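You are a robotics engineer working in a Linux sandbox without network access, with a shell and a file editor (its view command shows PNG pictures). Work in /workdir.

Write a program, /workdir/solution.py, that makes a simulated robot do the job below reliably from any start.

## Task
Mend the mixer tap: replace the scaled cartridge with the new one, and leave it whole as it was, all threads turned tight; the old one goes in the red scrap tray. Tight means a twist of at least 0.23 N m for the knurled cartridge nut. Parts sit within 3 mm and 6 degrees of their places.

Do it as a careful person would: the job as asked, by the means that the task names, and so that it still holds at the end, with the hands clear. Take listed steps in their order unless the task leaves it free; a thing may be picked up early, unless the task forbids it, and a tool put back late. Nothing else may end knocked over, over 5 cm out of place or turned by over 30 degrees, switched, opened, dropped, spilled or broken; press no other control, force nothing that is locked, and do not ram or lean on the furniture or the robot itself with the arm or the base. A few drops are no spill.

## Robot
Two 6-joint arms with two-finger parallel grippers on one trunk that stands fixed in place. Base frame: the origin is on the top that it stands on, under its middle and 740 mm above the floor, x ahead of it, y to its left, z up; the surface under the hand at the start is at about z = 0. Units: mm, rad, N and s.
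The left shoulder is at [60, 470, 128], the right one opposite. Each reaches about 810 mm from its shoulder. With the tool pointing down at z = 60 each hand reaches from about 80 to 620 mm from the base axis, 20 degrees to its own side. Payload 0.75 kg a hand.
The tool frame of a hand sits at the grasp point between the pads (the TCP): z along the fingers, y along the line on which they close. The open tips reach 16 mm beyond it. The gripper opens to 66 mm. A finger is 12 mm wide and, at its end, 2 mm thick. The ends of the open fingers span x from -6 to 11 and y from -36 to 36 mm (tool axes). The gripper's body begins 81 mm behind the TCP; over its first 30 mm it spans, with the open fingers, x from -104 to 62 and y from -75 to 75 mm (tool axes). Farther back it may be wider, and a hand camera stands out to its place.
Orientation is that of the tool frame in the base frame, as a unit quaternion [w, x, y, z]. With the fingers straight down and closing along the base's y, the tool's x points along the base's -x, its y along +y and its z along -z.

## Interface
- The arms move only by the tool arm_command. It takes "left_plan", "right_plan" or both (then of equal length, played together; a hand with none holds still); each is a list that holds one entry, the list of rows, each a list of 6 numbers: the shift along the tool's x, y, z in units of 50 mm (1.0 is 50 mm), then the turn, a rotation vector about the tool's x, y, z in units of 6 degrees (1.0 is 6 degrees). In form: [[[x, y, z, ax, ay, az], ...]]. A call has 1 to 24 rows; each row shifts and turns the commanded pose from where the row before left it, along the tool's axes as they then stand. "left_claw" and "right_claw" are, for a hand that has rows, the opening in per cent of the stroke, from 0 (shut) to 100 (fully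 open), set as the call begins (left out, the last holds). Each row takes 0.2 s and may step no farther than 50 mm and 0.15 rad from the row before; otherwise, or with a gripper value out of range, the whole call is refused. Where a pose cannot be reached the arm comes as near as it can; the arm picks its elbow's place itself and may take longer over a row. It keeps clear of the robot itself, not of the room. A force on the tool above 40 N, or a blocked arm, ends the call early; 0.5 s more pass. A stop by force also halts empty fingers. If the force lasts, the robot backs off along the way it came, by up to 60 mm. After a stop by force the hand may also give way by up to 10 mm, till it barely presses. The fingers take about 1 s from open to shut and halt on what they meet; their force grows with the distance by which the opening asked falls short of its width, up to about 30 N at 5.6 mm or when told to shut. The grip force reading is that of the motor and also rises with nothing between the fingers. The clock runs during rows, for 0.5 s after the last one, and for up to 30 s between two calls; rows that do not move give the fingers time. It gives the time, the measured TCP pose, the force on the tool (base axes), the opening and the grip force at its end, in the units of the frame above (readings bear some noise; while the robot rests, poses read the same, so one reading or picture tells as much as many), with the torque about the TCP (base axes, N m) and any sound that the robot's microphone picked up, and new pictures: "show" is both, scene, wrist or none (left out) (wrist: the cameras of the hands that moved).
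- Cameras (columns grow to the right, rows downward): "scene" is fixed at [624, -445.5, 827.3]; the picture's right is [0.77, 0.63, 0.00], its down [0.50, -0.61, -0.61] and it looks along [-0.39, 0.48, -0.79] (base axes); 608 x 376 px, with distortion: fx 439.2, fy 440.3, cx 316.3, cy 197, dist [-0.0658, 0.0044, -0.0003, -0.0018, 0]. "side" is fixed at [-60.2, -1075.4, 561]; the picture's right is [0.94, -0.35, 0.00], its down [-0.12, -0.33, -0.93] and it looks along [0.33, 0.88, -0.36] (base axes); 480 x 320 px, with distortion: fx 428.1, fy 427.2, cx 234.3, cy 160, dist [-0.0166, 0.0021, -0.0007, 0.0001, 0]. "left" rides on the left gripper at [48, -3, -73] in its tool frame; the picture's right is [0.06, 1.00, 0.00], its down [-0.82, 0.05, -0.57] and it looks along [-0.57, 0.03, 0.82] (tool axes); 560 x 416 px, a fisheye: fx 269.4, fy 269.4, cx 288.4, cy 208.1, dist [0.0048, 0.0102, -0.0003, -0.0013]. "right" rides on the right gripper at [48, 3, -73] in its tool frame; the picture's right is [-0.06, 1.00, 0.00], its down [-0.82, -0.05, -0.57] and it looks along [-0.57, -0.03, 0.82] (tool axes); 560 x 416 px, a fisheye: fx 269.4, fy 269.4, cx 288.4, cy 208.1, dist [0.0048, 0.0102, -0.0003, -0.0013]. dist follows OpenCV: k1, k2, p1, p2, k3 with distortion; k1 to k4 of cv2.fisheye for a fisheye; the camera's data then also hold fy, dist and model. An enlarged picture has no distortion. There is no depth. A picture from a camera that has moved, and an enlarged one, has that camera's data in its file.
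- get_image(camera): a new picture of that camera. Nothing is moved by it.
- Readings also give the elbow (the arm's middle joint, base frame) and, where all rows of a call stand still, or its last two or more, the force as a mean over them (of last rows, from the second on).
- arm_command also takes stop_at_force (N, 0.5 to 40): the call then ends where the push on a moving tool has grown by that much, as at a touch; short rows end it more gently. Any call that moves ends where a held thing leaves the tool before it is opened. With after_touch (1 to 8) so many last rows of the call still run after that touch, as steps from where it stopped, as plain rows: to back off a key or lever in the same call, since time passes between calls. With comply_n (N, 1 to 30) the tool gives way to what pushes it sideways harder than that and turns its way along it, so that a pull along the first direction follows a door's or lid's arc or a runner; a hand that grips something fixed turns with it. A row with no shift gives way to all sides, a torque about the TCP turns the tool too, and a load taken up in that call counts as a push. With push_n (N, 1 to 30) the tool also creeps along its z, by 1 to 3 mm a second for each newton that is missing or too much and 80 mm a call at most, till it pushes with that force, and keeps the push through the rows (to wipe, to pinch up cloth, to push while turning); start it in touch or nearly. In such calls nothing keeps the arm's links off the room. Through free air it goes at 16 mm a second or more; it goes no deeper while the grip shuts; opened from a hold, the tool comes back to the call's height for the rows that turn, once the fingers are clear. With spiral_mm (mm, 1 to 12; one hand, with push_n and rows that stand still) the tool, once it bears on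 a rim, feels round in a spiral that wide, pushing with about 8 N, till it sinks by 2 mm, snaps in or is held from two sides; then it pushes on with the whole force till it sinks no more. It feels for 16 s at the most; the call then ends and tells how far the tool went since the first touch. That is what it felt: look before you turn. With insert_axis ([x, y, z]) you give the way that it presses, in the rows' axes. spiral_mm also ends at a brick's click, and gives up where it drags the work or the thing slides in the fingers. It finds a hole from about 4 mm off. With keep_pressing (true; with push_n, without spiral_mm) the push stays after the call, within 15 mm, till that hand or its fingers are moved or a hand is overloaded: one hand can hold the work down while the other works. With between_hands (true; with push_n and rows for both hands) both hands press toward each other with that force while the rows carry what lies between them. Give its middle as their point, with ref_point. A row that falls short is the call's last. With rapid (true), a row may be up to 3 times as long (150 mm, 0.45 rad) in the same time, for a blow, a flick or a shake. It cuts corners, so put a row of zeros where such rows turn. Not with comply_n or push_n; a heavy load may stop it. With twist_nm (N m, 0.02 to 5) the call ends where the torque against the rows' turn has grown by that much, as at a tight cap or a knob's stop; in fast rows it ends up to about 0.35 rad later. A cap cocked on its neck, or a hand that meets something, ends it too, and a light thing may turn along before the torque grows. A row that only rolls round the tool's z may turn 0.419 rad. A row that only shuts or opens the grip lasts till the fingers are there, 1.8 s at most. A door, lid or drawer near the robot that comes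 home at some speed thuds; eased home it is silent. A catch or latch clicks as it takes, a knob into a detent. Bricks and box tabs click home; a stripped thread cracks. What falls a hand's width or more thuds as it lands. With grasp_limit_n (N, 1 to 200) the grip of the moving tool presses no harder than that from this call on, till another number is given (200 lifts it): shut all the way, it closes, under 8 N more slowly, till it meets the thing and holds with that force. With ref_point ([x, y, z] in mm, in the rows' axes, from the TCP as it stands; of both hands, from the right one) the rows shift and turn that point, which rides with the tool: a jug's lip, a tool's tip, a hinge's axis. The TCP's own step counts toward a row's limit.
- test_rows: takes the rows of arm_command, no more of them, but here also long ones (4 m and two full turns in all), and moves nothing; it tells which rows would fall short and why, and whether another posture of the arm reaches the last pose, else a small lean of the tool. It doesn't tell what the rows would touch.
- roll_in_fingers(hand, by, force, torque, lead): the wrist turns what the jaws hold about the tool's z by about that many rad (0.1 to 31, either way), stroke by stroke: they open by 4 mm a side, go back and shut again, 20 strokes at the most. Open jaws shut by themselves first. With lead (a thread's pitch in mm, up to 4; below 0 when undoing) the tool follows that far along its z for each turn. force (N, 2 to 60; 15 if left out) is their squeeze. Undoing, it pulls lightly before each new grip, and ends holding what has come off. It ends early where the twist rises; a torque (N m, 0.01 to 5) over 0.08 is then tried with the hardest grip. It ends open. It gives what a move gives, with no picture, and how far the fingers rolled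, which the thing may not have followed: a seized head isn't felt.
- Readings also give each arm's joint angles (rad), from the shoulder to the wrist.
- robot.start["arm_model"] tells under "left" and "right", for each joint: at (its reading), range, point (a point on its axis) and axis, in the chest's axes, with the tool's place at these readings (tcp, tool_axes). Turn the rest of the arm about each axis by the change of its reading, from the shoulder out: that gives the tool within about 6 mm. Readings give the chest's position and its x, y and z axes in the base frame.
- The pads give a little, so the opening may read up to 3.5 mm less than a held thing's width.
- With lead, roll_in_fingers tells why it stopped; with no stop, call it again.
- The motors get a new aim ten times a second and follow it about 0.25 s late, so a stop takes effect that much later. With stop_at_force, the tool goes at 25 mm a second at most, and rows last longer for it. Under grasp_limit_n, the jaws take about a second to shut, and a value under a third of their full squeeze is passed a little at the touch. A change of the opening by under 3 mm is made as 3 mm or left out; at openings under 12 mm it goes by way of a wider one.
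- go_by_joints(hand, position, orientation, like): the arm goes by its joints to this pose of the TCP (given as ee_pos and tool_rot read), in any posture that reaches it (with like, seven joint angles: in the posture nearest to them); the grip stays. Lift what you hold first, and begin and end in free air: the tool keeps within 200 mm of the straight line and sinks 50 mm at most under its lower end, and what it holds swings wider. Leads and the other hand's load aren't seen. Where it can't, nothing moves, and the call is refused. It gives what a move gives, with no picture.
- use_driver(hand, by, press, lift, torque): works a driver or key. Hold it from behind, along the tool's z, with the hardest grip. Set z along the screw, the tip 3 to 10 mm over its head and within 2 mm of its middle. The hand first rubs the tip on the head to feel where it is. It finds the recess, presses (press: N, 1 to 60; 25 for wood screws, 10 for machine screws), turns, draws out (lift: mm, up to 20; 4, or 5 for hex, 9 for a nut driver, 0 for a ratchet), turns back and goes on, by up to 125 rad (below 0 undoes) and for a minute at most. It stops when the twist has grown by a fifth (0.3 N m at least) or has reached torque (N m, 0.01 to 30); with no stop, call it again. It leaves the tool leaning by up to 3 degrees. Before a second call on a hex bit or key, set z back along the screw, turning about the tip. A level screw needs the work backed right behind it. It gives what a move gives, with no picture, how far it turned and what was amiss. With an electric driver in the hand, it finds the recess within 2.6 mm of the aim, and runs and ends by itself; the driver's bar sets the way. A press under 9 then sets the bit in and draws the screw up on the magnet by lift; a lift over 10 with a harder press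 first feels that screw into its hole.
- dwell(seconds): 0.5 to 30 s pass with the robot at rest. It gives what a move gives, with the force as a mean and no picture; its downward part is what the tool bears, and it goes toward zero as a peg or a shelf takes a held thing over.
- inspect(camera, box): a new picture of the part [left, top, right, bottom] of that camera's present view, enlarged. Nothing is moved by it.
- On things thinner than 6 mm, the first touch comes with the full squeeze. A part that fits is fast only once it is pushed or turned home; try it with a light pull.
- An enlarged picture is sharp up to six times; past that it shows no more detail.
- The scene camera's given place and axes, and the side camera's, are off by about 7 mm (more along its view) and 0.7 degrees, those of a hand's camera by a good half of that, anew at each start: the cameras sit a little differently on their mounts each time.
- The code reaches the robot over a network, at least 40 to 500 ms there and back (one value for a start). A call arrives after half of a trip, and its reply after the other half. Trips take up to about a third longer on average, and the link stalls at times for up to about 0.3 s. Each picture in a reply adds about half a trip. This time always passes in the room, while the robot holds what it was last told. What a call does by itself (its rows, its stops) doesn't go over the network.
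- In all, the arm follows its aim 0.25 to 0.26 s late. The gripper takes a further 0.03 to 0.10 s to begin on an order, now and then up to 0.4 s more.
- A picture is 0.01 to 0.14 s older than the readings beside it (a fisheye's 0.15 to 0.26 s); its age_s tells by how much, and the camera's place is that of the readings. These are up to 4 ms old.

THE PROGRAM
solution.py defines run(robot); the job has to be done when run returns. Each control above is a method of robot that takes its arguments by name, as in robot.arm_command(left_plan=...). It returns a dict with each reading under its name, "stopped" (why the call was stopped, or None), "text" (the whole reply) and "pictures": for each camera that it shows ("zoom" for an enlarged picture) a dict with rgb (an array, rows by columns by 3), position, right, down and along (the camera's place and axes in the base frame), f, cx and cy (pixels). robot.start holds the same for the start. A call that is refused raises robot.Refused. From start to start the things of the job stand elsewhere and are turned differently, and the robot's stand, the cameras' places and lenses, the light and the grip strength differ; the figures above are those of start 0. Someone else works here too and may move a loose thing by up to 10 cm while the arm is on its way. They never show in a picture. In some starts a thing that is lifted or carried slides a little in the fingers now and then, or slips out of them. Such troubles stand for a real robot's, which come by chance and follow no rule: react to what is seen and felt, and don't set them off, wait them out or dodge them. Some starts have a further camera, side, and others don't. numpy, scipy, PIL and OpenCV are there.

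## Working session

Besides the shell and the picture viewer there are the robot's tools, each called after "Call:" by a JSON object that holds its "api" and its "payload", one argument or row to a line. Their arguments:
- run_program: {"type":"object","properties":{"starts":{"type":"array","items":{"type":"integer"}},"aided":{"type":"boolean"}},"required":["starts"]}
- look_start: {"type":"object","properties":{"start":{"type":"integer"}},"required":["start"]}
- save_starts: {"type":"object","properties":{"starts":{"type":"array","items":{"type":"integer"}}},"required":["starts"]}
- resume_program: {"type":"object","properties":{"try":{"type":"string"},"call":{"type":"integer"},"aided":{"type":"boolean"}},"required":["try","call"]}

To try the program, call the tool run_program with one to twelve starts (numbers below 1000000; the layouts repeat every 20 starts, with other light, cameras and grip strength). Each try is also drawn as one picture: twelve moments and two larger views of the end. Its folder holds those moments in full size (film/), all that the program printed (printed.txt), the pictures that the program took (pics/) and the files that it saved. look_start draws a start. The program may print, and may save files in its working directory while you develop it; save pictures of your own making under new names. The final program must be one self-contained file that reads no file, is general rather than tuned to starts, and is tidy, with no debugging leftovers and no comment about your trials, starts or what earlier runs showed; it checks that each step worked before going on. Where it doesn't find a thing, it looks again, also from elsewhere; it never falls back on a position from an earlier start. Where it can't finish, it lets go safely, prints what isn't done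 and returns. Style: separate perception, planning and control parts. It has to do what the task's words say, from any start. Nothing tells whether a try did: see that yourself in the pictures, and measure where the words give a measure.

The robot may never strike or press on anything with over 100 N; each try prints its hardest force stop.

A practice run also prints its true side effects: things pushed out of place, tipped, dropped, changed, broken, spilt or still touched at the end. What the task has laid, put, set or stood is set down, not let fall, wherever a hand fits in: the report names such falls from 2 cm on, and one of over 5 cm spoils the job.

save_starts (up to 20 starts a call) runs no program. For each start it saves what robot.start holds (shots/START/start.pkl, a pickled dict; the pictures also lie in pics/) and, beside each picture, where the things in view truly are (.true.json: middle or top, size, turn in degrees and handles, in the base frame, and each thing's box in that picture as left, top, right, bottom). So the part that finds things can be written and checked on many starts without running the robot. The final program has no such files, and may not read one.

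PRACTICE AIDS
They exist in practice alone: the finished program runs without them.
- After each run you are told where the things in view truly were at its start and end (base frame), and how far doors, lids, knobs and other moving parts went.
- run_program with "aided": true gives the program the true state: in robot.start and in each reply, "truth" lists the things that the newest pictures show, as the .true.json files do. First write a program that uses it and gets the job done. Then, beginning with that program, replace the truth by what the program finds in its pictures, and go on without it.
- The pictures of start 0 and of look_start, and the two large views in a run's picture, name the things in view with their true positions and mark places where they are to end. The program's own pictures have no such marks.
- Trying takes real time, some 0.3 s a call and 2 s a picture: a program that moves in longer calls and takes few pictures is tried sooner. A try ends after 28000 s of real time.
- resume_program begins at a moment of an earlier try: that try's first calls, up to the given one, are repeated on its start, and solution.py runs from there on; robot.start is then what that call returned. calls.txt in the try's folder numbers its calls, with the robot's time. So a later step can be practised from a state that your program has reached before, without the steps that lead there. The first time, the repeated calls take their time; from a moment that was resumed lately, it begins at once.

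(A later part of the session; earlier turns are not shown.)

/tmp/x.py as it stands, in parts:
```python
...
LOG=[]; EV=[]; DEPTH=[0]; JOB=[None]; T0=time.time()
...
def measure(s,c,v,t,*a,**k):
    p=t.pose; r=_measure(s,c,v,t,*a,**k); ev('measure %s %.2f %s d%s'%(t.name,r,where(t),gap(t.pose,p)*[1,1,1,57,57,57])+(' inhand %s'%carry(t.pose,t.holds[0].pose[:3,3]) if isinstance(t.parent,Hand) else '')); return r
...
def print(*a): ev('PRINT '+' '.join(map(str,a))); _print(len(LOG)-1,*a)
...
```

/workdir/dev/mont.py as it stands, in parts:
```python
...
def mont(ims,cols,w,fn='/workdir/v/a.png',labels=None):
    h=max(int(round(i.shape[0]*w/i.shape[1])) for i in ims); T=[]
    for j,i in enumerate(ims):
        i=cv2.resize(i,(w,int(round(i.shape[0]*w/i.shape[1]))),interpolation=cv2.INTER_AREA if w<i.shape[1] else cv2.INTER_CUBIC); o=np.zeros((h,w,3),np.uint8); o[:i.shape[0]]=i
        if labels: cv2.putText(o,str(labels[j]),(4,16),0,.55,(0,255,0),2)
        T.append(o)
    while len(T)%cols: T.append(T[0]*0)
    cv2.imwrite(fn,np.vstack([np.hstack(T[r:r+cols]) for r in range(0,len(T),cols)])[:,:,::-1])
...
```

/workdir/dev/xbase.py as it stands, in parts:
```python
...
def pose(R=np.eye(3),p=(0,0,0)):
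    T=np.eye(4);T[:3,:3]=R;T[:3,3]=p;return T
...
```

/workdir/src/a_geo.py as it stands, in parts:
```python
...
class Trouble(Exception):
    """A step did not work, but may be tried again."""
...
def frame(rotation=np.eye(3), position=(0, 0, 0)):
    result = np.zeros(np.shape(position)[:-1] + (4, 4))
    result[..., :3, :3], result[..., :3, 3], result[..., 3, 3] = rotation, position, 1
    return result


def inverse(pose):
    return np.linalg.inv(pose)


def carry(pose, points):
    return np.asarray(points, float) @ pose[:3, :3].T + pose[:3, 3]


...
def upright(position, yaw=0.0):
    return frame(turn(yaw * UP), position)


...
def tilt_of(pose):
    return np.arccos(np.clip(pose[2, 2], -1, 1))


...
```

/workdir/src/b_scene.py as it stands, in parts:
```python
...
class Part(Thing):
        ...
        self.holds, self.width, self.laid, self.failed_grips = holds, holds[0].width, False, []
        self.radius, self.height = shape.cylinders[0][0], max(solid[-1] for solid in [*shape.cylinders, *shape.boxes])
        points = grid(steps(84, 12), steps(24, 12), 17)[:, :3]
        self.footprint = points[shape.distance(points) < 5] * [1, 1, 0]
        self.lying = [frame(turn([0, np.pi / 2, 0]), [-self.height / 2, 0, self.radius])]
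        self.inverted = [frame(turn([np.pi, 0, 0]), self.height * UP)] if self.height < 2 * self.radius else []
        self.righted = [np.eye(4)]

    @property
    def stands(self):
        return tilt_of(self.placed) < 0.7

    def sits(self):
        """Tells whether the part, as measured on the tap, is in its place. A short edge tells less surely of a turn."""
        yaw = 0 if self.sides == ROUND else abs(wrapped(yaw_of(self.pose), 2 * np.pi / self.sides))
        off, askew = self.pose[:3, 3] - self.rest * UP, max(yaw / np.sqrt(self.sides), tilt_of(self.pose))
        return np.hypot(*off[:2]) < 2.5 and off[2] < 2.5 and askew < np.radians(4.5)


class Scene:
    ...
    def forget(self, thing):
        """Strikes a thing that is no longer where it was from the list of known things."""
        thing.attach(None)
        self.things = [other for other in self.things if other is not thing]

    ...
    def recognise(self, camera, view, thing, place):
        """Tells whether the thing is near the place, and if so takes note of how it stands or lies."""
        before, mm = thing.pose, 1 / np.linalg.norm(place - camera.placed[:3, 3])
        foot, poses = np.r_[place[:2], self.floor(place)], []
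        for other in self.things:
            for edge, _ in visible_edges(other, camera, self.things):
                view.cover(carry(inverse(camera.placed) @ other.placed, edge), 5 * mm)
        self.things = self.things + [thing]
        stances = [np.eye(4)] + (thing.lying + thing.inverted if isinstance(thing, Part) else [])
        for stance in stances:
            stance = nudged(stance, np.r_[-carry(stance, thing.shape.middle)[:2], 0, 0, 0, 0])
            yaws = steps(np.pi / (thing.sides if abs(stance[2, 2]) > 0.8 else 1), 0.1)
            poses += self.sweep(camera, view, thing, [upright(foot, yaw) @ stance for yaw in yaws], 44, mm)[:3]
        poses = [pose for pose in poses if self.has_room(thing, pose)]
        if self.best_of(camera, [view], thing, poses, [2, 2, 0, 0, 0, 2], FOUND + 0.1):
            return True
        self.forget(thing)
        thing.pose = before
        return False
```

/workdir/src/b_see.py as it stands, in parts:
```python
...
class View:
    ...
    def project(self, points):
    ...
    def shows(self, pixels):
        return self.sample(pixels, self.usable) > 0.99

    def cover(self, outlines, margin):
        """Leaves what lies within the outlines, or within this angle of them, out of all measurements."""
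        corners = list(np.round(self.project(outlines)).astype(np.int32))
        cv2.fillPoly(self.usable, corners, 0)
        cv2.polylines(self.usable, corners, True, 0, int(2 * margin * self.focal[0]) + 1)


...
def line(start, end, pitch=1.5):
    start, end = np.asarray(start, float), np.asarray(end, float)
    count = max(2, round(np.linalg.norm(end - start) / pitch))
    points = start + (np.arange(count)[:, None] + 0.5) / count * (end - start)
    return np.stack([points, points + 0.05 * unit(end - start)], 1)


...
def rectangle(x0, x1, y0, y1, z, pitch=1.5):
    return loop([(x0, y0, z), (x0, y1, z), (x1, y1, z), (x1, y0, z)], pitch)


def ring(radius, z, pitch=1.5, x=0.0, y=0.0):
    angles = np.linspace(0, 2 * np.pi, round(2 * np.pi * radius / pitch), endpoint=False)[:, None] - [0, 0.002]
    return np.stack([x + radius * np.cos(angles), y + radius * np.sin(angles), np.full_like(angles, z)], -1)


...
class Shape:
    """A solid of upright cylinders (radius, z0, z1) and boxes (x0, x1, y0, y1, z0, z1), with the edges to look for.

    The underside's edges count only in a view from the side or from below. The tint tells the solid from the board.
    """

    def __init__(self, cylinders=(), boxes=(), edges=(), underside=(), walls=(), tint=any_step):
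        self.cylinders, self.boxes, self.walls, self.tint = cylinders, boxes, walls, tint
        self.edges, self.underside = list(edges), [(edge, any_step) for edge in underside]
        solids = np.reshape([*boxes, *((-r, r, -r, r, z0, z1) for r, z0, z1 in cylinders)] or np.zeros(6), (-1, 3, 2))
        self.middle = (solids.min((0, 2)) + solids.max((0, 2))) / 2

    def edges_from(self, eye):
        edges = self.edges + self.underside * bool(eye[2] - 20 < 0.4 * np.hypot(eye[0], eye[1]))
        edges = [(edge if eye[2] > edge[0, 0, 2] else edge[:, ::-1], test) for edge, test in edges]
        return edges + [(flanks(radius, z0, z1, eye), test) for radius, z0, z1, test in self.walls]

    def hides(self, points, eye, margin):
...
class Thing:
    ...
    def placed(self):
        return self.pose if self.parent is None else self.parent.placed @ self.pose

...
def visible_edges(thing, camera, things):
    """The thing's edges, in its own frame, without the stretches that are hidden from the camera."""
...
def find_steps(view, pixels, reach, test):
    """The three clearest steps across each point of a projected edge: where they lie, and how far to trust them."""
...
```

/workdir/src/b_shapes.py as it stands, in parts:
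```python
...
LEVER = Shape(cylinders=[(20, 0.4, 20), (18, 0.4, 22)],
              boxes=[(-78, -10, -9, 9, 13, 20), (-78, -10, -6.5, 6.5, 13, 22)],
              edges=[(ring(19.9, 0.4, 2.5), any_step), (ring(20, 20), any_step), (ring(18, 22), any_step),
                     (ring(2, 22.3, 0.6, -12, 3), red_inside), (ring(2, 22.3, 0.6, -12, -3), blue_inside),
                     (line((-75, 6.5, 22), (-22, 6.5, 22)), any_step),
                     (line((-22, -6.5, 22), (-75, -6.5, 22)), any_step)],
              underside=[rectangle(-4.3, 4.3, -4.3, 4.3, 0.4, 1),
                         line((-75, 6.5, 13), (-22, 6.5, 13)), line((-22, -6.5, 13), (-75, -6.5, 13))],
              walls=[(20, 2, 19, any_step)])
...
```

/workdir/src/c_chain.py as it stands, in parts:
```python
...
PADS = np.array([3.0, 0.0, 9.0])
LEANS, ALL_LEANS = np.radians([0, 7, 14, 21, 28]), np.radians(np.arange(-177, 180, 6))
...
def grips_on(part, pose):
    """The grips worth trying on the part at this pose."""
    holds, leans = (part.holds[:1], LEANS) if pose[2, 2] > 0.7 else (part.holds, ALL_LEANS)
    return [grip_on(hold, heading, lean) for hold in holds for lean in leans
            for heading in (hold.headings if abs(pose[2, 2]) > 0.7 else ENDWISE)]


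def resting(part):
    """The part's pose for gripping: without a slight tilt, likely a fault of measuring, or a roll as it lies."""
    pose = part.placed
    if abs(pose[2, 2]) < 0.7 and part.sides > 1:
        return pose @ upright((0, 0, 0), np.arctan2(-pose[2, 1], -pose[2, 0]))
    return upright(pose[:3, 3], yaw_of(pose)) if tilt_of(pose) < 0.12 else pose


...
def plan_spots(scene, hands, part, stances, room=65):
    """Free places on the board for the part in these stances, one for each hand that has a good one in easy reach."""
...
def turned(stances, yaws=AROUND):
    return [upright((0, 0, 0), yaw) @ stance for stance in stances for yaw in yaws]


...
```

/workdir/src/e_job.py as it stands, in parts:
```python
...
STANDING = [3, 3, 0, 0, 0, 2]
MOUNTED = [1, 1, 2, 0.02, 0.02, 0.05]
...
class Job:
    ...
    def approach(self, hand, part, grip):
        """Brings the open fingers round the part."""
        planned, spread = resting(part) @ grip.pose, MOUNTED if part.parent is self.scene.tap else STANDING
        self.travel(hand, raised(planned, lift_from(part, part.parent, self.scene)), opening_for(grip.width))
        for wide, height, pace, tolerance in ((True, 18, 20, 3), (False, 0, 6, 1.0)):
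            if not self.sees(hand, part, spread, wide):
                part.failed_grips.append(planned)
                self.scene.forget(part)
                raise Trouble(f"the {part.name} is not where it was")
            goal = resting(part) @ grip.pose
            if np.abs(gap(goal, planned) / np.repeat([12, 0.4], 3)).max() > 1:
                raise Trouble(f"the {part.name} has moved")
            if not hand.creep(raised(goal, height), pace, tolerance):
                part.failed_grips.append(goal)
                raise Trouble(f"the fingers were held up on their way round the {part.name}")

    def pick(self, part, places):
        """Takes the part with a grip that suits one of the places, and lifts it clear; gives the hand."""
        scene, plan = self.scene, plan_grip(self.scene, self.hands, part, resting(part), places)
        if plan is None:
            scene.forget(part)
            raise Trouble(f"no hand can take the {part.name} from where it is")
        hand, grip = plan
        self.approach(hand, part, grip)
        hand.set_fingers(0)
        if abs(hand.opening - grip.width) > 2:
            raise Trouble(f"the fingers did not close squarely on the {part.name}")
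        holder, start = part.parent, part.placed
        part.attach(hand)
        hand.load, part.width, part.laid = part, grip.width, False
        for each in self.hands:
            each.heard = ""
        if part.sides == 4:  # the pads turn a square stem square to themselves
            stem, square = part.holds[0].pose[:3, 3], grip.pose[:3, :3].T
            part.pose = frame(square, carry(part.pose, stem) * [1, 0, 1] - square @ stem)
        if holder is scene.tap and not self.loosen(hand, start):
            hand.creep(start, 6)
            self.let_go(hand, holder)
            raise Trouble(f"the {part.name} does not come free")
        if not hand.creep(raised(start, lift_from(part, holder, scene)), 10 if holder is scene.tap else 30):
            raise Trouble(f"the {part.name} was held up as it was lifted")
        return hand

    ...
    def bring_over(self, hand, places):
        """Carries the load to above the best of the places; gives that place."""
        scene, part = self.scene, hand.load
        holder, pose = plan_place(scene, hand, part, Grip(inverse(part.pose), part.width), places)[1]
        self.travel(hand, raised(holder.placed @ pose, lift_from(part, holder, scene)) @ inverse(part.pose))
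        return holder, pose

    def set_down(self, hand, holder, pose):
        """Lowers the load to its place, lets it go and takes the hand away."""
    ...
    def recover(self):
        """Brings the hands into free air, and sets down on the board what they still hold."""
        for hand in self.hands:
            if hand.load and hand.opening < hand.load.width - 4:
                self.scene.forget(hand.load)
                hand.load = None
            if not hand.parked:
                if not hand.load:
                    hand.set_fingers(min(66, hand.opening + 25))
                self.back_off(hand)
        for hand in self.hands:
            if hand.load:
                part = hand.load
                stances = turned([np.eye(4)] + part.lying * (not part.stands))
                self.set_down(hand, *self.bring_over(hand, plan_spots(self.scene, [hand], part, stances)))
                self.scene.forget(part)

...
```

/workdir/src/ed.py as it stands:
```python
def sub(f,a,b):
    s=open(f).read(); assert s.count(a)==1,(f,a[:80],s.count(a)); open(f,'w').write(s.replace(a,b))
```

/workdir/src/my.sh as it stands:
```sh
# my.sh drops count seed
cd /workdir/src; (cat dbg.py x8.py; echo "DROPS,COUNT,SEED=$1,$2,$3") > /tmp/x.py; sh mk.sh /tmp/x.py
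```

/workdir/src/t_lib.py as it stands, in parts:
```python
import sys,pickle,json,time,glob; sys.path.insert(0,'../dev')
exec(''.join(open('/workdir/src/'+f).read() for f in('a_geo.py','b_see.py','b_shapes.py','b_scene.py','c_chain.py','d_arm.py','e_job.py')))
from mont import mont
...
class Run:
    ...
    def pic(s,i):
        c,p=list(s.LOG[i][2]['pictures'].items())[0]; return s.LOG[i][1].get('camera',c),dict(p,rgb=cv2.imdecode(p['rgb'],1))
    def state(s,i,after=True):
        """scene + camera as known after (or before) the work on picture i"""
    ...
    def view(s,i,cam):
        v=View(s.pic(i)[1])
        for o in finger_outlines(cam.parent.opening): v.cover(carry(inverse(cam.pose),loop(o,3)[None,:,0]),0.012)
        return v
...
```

View /workdir/v/a.png

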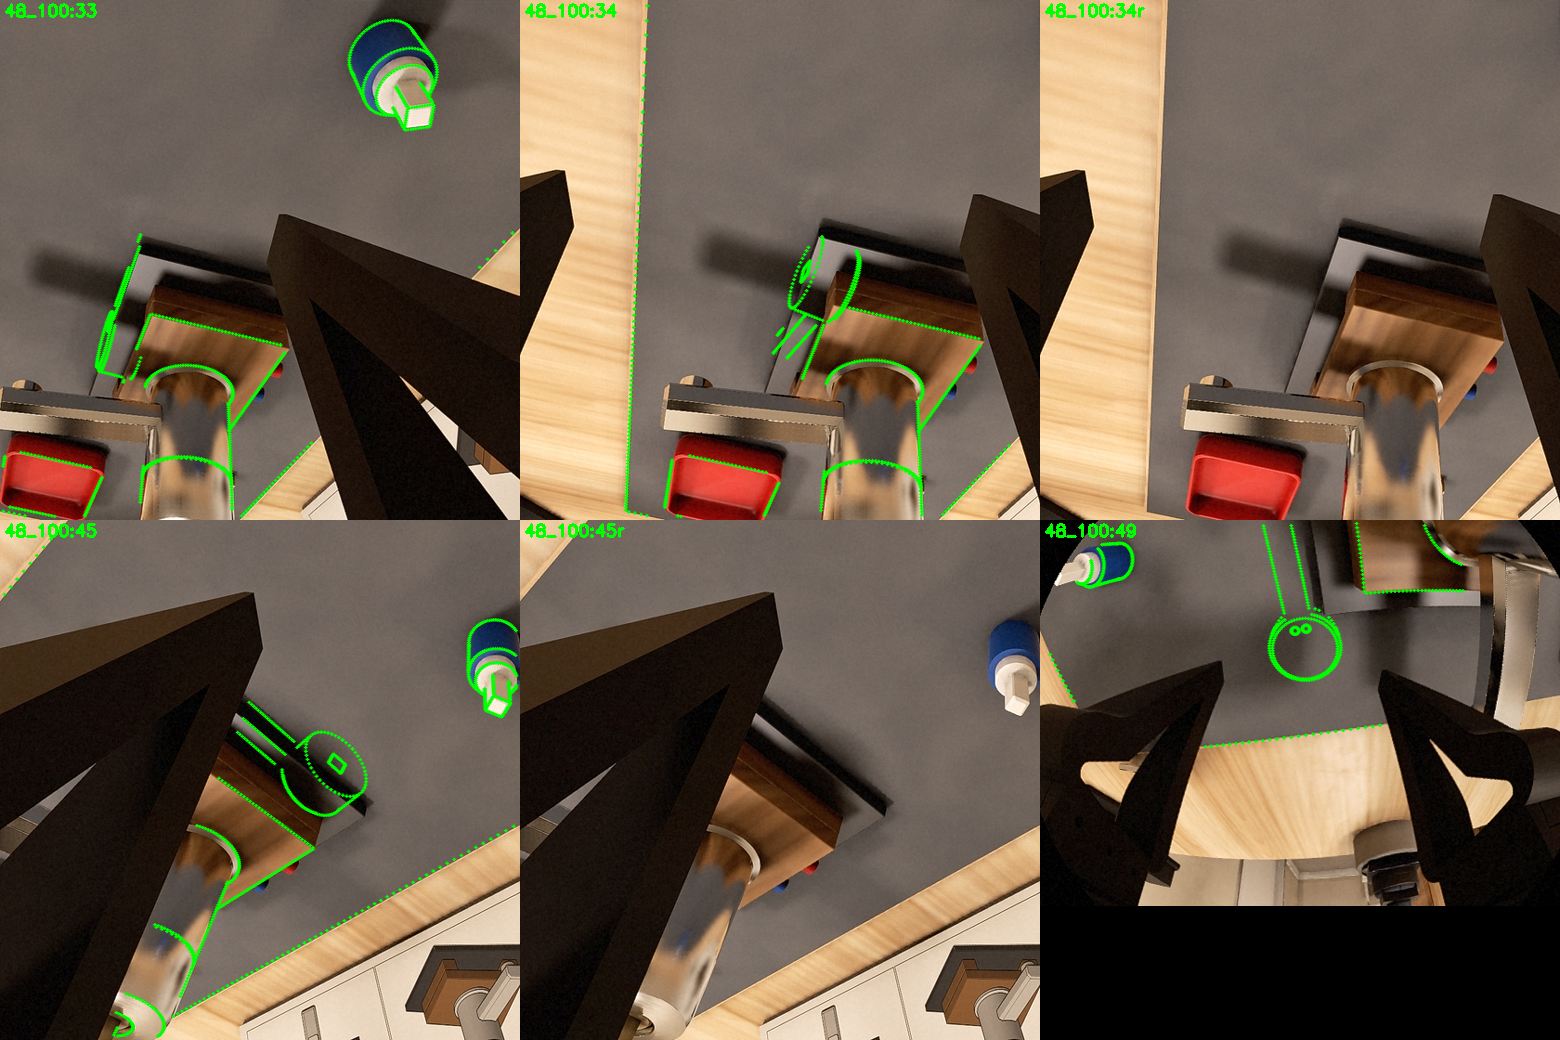

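```bash
cd /workdir/src; cat > t24.py <<'EOF'
from t_lib import *
# per-edge shares of the lever in logged pictures
ims=[]
for n,i,j in [('48_103',60,85),('48_103',66,85),('48_103',85,85),('48_103',90,90),('48_103',94,94),('48_102',34,34),('48_102',39,39),('48_103',125,None)]:
    R=Run(n); sc,cam=R.state(i); v=R.view(i,cam); L=sc.lever
    if j: L.pose=R.state(j)[0].lever.placed; L.parent=None
    else: L.pose=upright([-28.8,251.9,0],.14)@frame(L.lying[0][:3,:3],[0,0,29])
    if j is None:
        best=[]
        for k in (0,1):
            L.pose=upright([-28.8,251.9,0],.14)@frame(L.lying[k][:3,:3],[0,0,29])
            for yaw in np.arange(0,6.28,.1):
                L.pose=upright([-28.8,251.9,0],yaw)@frame(L.lying[k][:3,:3],[0,0,29]); L.parent=None
                if carry(L.pose,[-60,0,17])[0]<-70: best.append((sc.measure(cam,[v],L,[2,2,0,0,0,2]),L.pose))
        L.pose=max(best,key=lambda b:b[0])[1]
    if L not in sc.things: sc.things.append(L)
    s=sc.measure(cam,[v],L,[2,2,0,0,0,2]); mm=1/np.linalg.norm(L.placed[:3,3]-cam.placed[:3,3]); out=[]
    im=cv2.resize(R.pic(i)[1]['rgb'],(640,640)); k=640/R.pic(i)[1]['rgb'].shape[1]
    for e,t in visible_edges(L,cam,sc.things):
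        px=v.project(carry(inverse(cam.placed)@L.placed,e)); sh=v.shows(px[:,0])
        if not sh.any(): continue
        ac,pl,tr=find_steps(v,px[sh],max(2.5,.5*mm*v.focal[0]),t); met=((np.abs(pl-(px[sh,0]*ac).sum(1)[:,None])<2*max(.5,.0012*v.focal[0]))&(tr>0)).any(1)
        out.append('z%.0f:%d/%d'%(e[0,0,2],met.sum(),len(met)))
        for u,m in zip(px[sh,0],met): cv2.circle(im,tuple((u*k).round().astype(int).tolist()),1,(0,255,0) if m else (255,0,0),-1)
    print(n,i,'%.2f'%s,' '.join(out)); c=(v.project(carry(inverse(cam.placed)@L.placed,[-25,0,11]))*k).astype(int).clip(200,440); ims.append(im[c[1]-200:c[1]+200,c[0]-200:c[0]+200])
mont(ims,4,400)
EOF
python3 t24.py
```

```text
48_103 60 0.37 z0:18/50 z20:10/39 z0:7/36 z13:3/35 z13:9/34 z18:4/22
48_103 66 0.34 z0:11/50 z20:16/41 z0:3/36 z13:13/34 z13:4/34 z18:1/22
48_103 85 0.35 z0:21/50 z20:5/29 z0:13/36 z13:9/35 z13:4/35 z12:5/18
48_103 90 0.56 z0:13/25 z20:33/40 z22:40/75 z22:7/21 z22:8/21 z22:22/33 z22:25/35 z13:9/33 z12:11/18
48_103 94 0.50 z0:14/25 z20:26/35 z22:21/35 z22:10/21 z22:6/12 z22:1/27 z13:12/27 z12:10/18
48_102 34 0.30 z0:10/50 z20:4/41 z0:6/36 z13:13/33 z13:8/34 z18:2/22
48_102 39 0.56 z0:10/25 z20:24/35 z22:56/75 z22:8/21 z22:7/21 z22:30/35 z22:24/34 z13:0/35 z10:11/17
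48_103 125 0.58 z0:18/26 z20:37/47 z22:39/75 z22:6/21 z22:4/21 z22:33/35 z22:9/35 z12:16/18
```

View /workdir/v/a.png

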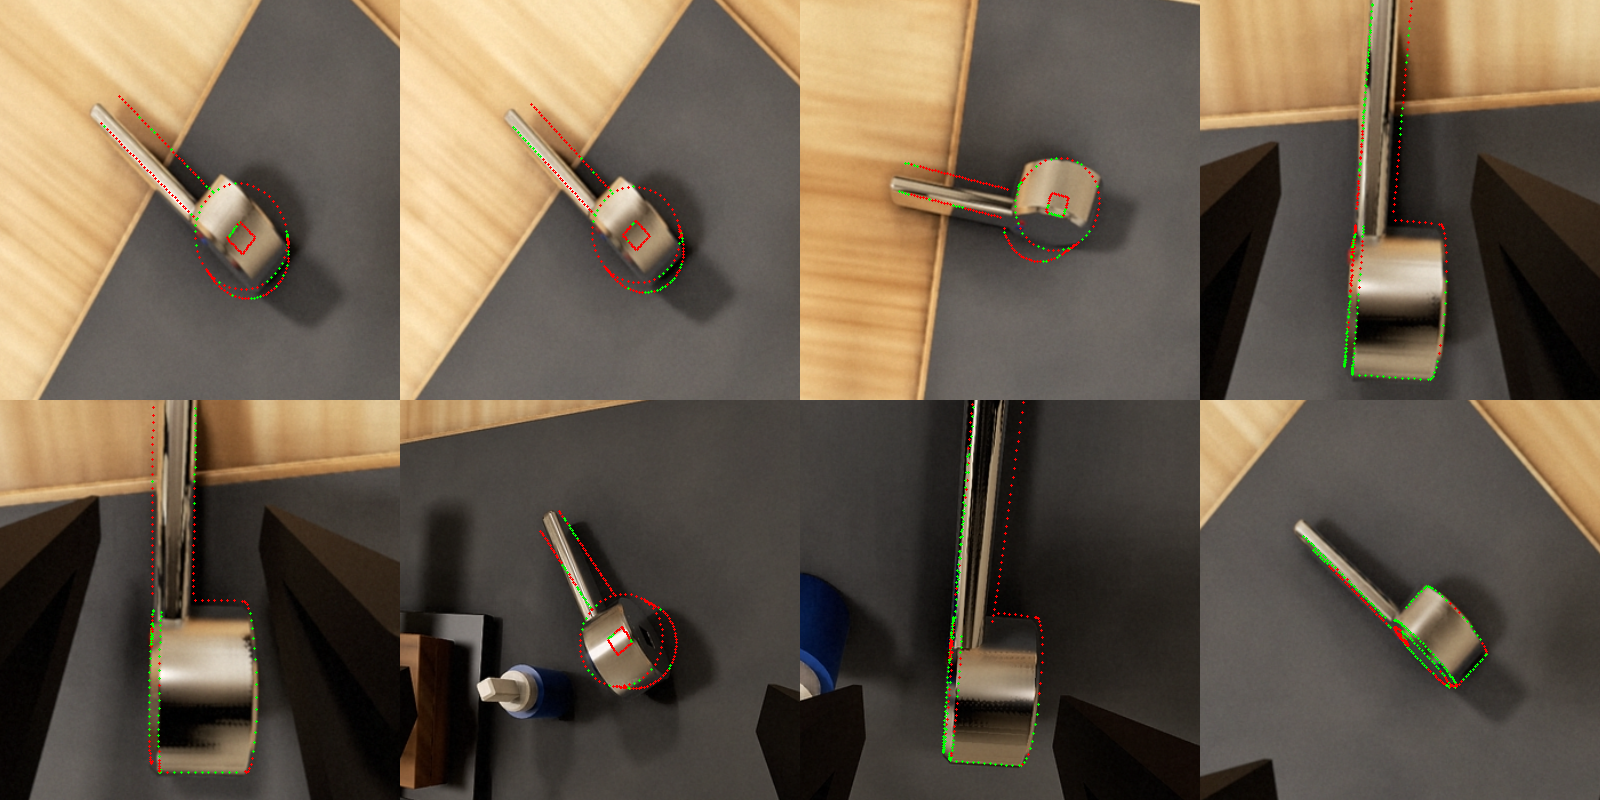

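```bash
cd /workdir/src; python3 - <<'EOF'
from ed import sub
sub('b_see.py','''    The underside's edges count only in a view from the side or from below. The tint tells the solid from the board.
    """

    def __init__(self, cylinders=(), boxes=(), edges=(), underside=(), walls=(), tint=any_step):
        self.cylinders, self.boxes, self.walls, self.tint = cylinders, boxes, walls, tint
        self.edges, self.underside = list(edges), [(edge, any_step) for edge in underside]
''','''    Marks count only in a view from above, the underside's edges only in one from the side or from below. The tint
    tells the solid from the board.
    """

    def __init__(self, cylinders=(), boxes=(), edges=(), marks=(), underside=(), walls=(), tint=any_step):
        self.cylinders, self.boxes, self.walls, self.tint = cylinders, boxes, walls, tint
        self.edges, self.marks, self.underside = list(edges), list(marks), [(edge, any_step) for edge in underside]
''')
sub('b_see.py','''        edges = self.edges + self.underside * bool(eye[2] - 20 < 0.4 * np.hypot(eye[0], eye[1]))
''','''        elevation = np.arctan2(eye[2] - 20, np.hypot(eye[0], eye[1]))
        edges = self.edges + self.marks * bool(elevation > 0.3) + self.underside * bool(elevation < 0.38)
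''')
sub('b_shapes.py','''              boxes=[(-78, -10, -9, 9, 13, 20), (-78, -10, -6.5, 6.5, 13, 22)],''','''              boxes=[(-78, -10, -9, 9, 16, 20), (-78, -10, -6.5, 6.5, 15, 22)],''')
sub('b_shapes.py','''                     (ring(2, 22.3, 0.6, -12, 3), red_inside), (ring(2, 22.3, 0.6, -12, -3), blue_inside),
''','')
sub('b_shapes.py','''              underside=[rectangle(-4.3, 4.3, -4.3, 4.3, 0.4, 1),
                         line((-75, 6.5, 13), (-22, 6.5, 13)), line((-22, -6.5, 13), (-75, -6.5, 13))],''','''              marks=[(ring(2, 22.3, 0.6, -12, 3), red_inside), (ring(2, 22.3, 0.6, -12, -3), blue_inside)],
              underside=[rectangle(-4.3, 4.3, -4.3, 4.3, 0.4, 1),
                         line((-75, 6.5, 15), (-22, 6.5, 15)), line((-22, -6.5, 15), (-75, -6.5, 15))],''')
sub('b_scene.py','''    @property
    def stands(self):''','''    @property
    def stances(self):
        return [np.eye(4)] + self.lying + self.inverted

    @property
    def stands(self):''')
sub('b_scene.py','''            for edge, _ in visible_edges(other, camera, self.things):
                view.cover(carry(inverse(camera.placed) @ other.placed, edge), 5 * mm)
        self.things = self.things + [thing]
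        stances = [np.eye(4)] + (thing.lying + thing.inverted if isinstance(thing, Part) else [])
        for stance in stances:
''','''            known = [rectangle(*box[:4], height) for box in other.shape.boxes[:2] for height in box[4:]]
            for edge in known * (other is self.tap) + [edge for edge, _ in visible_edges(other, camera, self.things)]:
                view.cover(carry(inverse(camera.placed) @ other.placed, edge), 5 * mm)
        self.things = self.things + [thing]
        for stance in thing.stances if isinstance(thing, Part) else [np.eye(4)]:
''')
sub('c_chain.py','(part.holds[:1], LEANS) if pose[2, 2] > 0.7 else (part.holds, ALL_LEANS)','(part.holds[:1], LEANS) if pose[2, 2] > 0.7 else (part.holds[1:] or part.holds, ALL_LEANS)')
sub('e_job.py','''                stances = turned([np.eye(4)] + part.lying * (not part.stands))
                self.set_down(hand, *self.bring_over(hand, plan_spots(self.scene, [hand], part, stances)))
''','''                easiest = min(part.stances, key=lambda stance: (stance @ inverse(part.pose))[2, 2])
                self.set_down(hand, *self.bring_over(hand, plan_spots(self.scene, [hand], part, turned([easiest]))))
''')
sub('e_job.py','''        """Brings the open fingers round the part."""
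        planned, spread = resting(part) @ grip.pose, MOUNTED if part.parent is self.scene.tap else STANDING
''','''        """Brings the open fingers round the part. The grip counts as failed till they are there."""
        planned, spread = resting(part) @ grip.pose, MOUNTED if part.parent is self.scene.tap else STANDING
        part.failed_grips.append(planned)
''')
sub('e_job.py','''                part.failed_grips.append(planned)
                self.scene.forget(part)''','''                self.scene.forget(part)''')
sub('e_job.py','''                part.failed_grips.append(goal)
                raise Trouble(f"the fingers were held up on their way round the {part.name}")
''','''                raise Trouble(f"the fingers were held up on their way round the {part.name}")
        part.failed_grips.pop()
''')
sub('e_job.py','''        if part.sides == 4:  # the pads turn a square stem square to themselves
            stem, square = part.holds[0].pose[:3, 3], grip.pose[:3, :3].T
            part.pose = frame(square, carry(part.pose, stem) * [1, 0, 1] - square @ stem)
''','''        if part.sides == 4 or holder is not scene.tap:  # the pads centre a loose part, and square up a square stem
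            held, rotation = carry(grip.pose, PADS), grip.pose[:3, :3].T if part.sides == 4 else part.pose[:3, :3]
            part.pose = frame(rotation, carry(part.pose, held) * [1, 0, 1] - rotation @ held)
''')
EOF
cat > t25.py <<'EOF'
from t_lib import *
# scan of the handle's lines over logged pictures of a fallen lever
P=[]
for n,I in [('48_103',[90,94,117]),('48_102',[39,41,111,115]),('48_101',[38,42,98,102])]:
    R=Run(n)
    for i in I:
        if R.LOG[i][0]!='inspect': continue
        sc,cam=R.state(i); v=R.view(i,cam); L=sc.lever
        if L not in sc.things: continue
        s=sc.measure(cam,[v],L,[2,2,0,0,0,2]); P.append((n,i,sc,cam,v,L)); print(n,i,'%.2f'%s,'t%.0f'%(57.3*tilt_of(L.placed)))
for name,side in(('side',1),('inv',0)):
  print(name)
  for z in(13,14,15,16,17,18.5,20,21,22):
    row=[]
    for y in(4.5,5.5,6.5,7.5,8.5,9.5):
        m=[]
        for n,i,sc,cam,v,L in P:
            if (tilt_of(L.placed)<2)!=side: continue
            e=np.concatenate([line((-75,y,z),(-22,y,z)),line((-22,-y,z),(-75,-y,z))]); eye=carry(inverse(L.placed),cam.placed[:3,3])
            if side: e=e[np.sign(e[:,0,1])==np.sign(eye[1])]
            px=v.project(carry(inverse(cam.placed)@L.placed,e)); px=px[v.shows(px[:,0])]; mm=1/np.linalg.norm(eye)
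            if len(px):
                ac,pl,tr=find_steps(v,px,max(2.5,.5*mm*v.focal[0]),any_step); m.append((((np.abs(pl-(px[:,0]*ac).sum(1)[:,None])<2*max(.5,.0012*v.focal[0]))*tr).max(1)).mean())
        row.append(np.mean(m))
    print(z,np.array(row))
EOF
python3 t25.py
```

```text
48_103 90 0.67 t90
48_103 94 0.59 t90
48_103 117 0.48 t90
48_102 39 0.59 t90
48_102 111 0.80 t180
48_102 115 0.64 t180
48_101 38 0.86 t180
48_101 42 0.60 t180
48_101 98 0.62 t180
48_101 102 0.61 t180
side
13 [0.03 0.04 0.03 0.04 0.05 0.06]
14 [0.04 0.04 0.04 0.05 0.05 0.04]
15 [0.42 0.39 0.38 0.38 0.39 0.39]
16 [0.42 0.45 0.46 0.48 0.5  0.51]
17 [0.49 0.51 0.53 0.57 0.57 0.57]
18.5 [0.22 0.22 0.2  0.19 0.17 0.16]
20 [0.39 0.38 0.37 0.38 0.38 0.36]
21 [0.48 0.49 0.48 0.49 0.49 0.47]
22 [0.47 0.48 0.48 0.47 0.48 0.47]
inv
13 [0.18 0.09 0.58 0.39 0.24 0.09]
14 [0.17 0.09 0.57 0.33 0.24 0.08]
15 [0.15 0.11 0.58 0.3  0.27 0.07]
16 [0.15 0.12 0.59 0.28 0.31 0.07]
17 [0.13 0.13 0.59 0.27 0.36 0.05]
18.5 [0.12 0.15 0.6  0.26 0.42 0.07]
20 [0.12 0.14 0.52 0.29 0.48 0.11]
21 [0.13 0.13 0.4  0.32 0.49 0.15]
22 [0.13 0.13 0.38 0.34 0.52 0.19]
```

```bash
cd /workdir/src; cat t13.py | head -30; cat t18.py | head -30; time python3 t13.py quick | tail -15
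```

```text
# offline regression test of the start-up perception on the saved starts: t13.py [noside] [quick]
from t_lib import *
from multiprocessing import Pool
exec(''.join(open(f).read() for f in('c_chain.py','d_arm.py','e_job.py')))
class Robot: pass
def one(s):
    if isinstance(s,str):
        S=dict(Run(s).LOG[0][2]); S['pictures']={c:dict(p,rgb=cv2.imdecode(p['rgb'],1)) for c,p in S['pictures'].items()}; tap=np.array({'35_83':[270,30,0],'35_79':[370,-20,0]}[s])
    else: S,T=start(s); tap=np.array(T['grey work board']['centre'])+[10,0,-11]
    if 'noside' in sys.argv: S['pictures'].pop('side',0)
    r=Robot(); r.start=S; j=Job(r); F=[]; la=j.locate_hands
    def err(H): return max(np.linalg.norm(gap(h.pose,frame(position=-tap)@rpose(S,h.side))[:3]) for h in H)
    def spy(*a): f=la(*a); F.append((round(f[0]),round(err(f[1])))); return f
    j.locate_hands=spy; t=time.process_time()
    try: j.survey()
    except Exception as e: return s,None,F
    H=j.hands; b=inverse(H[0].base)
    return s,[np.hypot(*(b[:2,3]-tap[:2])),abs(57*yaw_of(b)),err(H),(j.hand_near(np.zeros(3)).side=='left')!=(tap[1]>0),time.process_time()-t],F
res=Pool(2).map(one,['35_83','35_79',37]+list(range(1000,1006)) if 'quick' in sys.argv else ['35_83','35_79']+list(range(40))+list(range(1000,1060)))
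print('failed',[(s,F) for s,a,F in res if a is None]); ok=[r for r in res if r[1]]; A=np.array([a for _,a,_ in ok])
for k,n in enumerate('base yaw hand wronghand cpu'.split()): print(n,np.percentile(A[:,k],[50,90,100]),[ok[i][0] for i in np.argsort(-A[:,k])[:3]])
print('lowest best',sorted((max(F),s) for s,_,F in res if F and not isinstance(s,str))[:6]); print('best wrong',sorted([(f,str(s)) for s,_,F in res for f in F if f[1]>25])[-8:])
# re-runs the logged first measurements of parts with the present models: t18.py cover,lever [runs]
from t_lib import *
import re
from multiprocessing import Pool
src=open('e_job.py').read(); exec(src[src.index('STANDING ='):src.index('THREAD, STROKE')])
ATTR={'cover':'cover','lever':'lever','nut':'nut','new cartridge':'new','old cartridge':'old'}
def run(d):
    R=Run(d.split('/')[-1].replace('start','')); out=[]; seen=set()
    for k,(i,t,_) in enumerate(R.EV):
        m=re.match(r' *measure ([a-z ]+) (\S+)',t)
        if not m or ATTR.get(m[1]) not in sys.argv[1].split(',') or R.LOG[i][0]!='inspect' or i in seen or not R.EV[k-1][1].strip().startswith('locate') or R.EV[k-1][0]!=i: continue
        seen.add(i); sc,cam=R.state(i,False); th=getattr(sc,ATTR[m[1]])
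        if th not in sc.things: continue
        wide=R.LOG[i-1][0]=='get_image'; views=[R.view(j,cam) for j in range(i-wide,i+1)]; sc.locate(cam,views,3 if wide else 1.5)
        kind='tap' if th.parent is sc.tap else 'board' if th.parent is None else 'hand'
        sp={'tap':THREADED if th is sc.nut else MOUNTED,'board':STANDING,'hand':HELD if th.sides!=4 else HELD[:5]+[0]}[kind]
        s=sc.measure(cam,views,th,sp); g=gap(th.pose,(R.EV[k][2][th.name][0]))
        out.append((th.name,kind,float(m[2]),s,th.pose[2,3]-th.seat,np.hypot(*th.pose[:2,3]),57*tilt_of(th.pose),np.linalg.norm(g[:3]),57*np.linalg.norm(g[3:]),d[-11:].split('/')[-1].replace('start','').lstrip('0')+':%d'%i))
    return out
D=[d for r in (sys.argv[2:] or ['035']) for d in sorted(glob.glob(f'/workdir/runs/{r}_start*')) if not d.endswith('83')]
res=sum(Pool(2).map(run,D),[])
for key in sorted({r[:2] for r in res}):
    v=[r for r in res if r[:2]==key]; a=np.array([r[2:9] for r in v]); P=lambda c,q:np.percentile(a[:,c],q)
    print(*key,len(v),'old',P(0,[0,10,50]),'new',P(1,[0,10,50]),('z %s xy %s tilt %s'%(P(2,[0,10,50,90,100]),P(3,[50,90,100]),P(4,[50,90,100])) if key[1]=='tap' else ''),'change',P(5,[50,100]),P(6,[50,100]),[r[9] for r in sorted(v,key=lambda r:r[3])[:3]])
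failed []
base [ 5.9  10.61 13.83] [1003, '35_83', 1001]
yaw [0.13 0.68 0.97] ['35_79', 1003, '35_83']
hand [ 9.22  9.87 10.21] [1003, 1004, 1005]
wronghand [0. 0. 0.] ['35_83', '35_79', 37]
cpu [3.75 3.9  3.9 ] [1003, 1004, 1005]
lowest best [((395, 8), 37), ((520, 7), 1000), ((556, 10), 1005), ((582, 10), 1003), ((616, 10), 1002), ((628, 8), 1001)]
best wrong [((228, 52), '1001'), ((237, 38), '1000'), ((250, 89), '35_83'), ((278, 50), '37'), ((394, 27), '37')]
real	0m19.417s
user	0m31.380s
sys	0m2.931s
```

```bash
cd /workdir/src; python3 t23.py 0 12; python3 t21.py 0 8
```

```text
0 t180 [-126.  222.] | l w18 9>9deg c0+1 -> t180 [-40. 200.]| l w18 39>86deg c8+9 -> t55 [-40. 200.] cpu 11
1 t180 [ -2. 265.] | l w18 39>86deg c9+8 -> t55 [-40. 200.] cpu 1
2 t90 [-107.  156.] | l w9 0>50deg c1+1 -> t40 [-40. 200.] cpu 1
3 t90 [-109.   43.] | l w9 30>53deg c8+12 -> t40 [-40. 220.] cpu 2
4 t180 [106. 129.] | l w18 39>86deg c9+10 -> t55 [-40. 200.] cpu 1
5 t180 [ 71. 220.] | l w18 27>27deg c1+1 -> t180 [-40. 200.]| l w18 39>86deg c8+8 -> t55 [-40. 200.] cpu 11
6 t90 [-36. 276.] | l w9 0>50deg c0+0 -> t40 [-40. 200.] cpu 1
7 t90 [ 26. 248.] | l w9 0>50deg c2+0 -> t40 [-40. 220.] cpu 1
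8 t180 [-48. 276.] | l w18 3>3deg c2+1 -> t180 [-40. 220.]| l w18 39>86deg c9+8 -> t55 [-40. 220.] cpu 11
9 t180 [88. 59.] | l w18 15>15deg c43+1 -> t180 [-40. 200.]| l w18 39>86deg c9+8 -> t55 [-40. 200.] cpu 11
10 t90 [109.  34.] | l w9 0>50deg c57+5 -> t40 [-40. 200.] cpu 1
11 t90 [-98. 125.] | l w9 6>50deg c1+0 -> t40 [-40. 200.] cpu 1
0 new [29. 54.] | l 33deg c13+11 -> t0  cpu 1
1 nut [ -2. 265.] | l 45deg c13+14 -> t90 | l 51deg c31+3 -> t0  cpu 21
2 cover [-107.  156.] | r 39deg c6+13 -> t90 | r 39deg c11+9 -> t0  cpu 20
3 new [-109.   43.] NONE cpu 13
4 old [ 106. -107.] | r 27deg c5+19 -> t90  cpu 0
5 new [ 71. 220.] | l 27deg c10+0 -> t0  cpu 2
6 nut [-36. 276.] | l 39deg c8+19 -> t90 | l 51deg c20+3 -> t0  cpu 19
7 cover [ 26. 248.] | l 39deg c41+6 -> t90 | l 51deg c6+1 -> t0  cpu 21
```

```bash
cd /workdir/src_bak5; sed 's#/workdir/src/#/workdir/src_bak5/#' t_lib.py > /tmp/t_lib.py; cp t21.py /tmp/t21b.py; python3 /tmp/t21b.py 0 8; cd ../src; python3 t18.py lever 044; sh my.sh 7 2 2
```

```text
0 new [29. 54.] | l 33deg c12+11 -> t0  cpu 1
1 nut [ -2. 265.] | l 45deg c13+13 -> t90 | l 51deg c30+2 -> t0  cpu 21
2 cover [-107.  156.] | r 39deg c6+14 -> t90 | r 39deg c11+9 -> t0  cpu 20
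3 new [-109.   43.] NONE cpu 12
4 old [ 106. -107.] | r 27deg c5+21 -> t90  cpu 0
5 new [ 71. 220.] | l 45deg c16+1 -> t0  cpu 2
6 nut [-36. 276.] | l 39deg c8+19 -> t90 | l 51deg c20+3 -> t0  cpu 19
7 cover [ 26. 248.] | l 45deg c47+9 -> t90 | l 51deg c11+1 -> t0  cpu 21
lever board 37 old [0.01 0.72 0.81] new [0.01 0.72 0.81]  change [0.   0.01] [0. 0.] ['44_104:436', '44_101:446', '44_96:42']
lever hand 36 old [0.61 0.69 0.75] new [0.61 0.68 0.75]  change [0.   0.05] [0.   0.06] ['44_99:472', '44_103:446', '44_97:433']
lever tap 59 old [0.65 0.74 0.83] new [0.65 0.74 0.83] z [-0.71 -0.44  0.22  1.25  1.85] xy [0.35 0.8  1.43] tilt [0.34 0.61 1.  ] change [0.01 0.32] [0.01 0.62] ['44_101:485', '44_101:12', '44_96:458']
```

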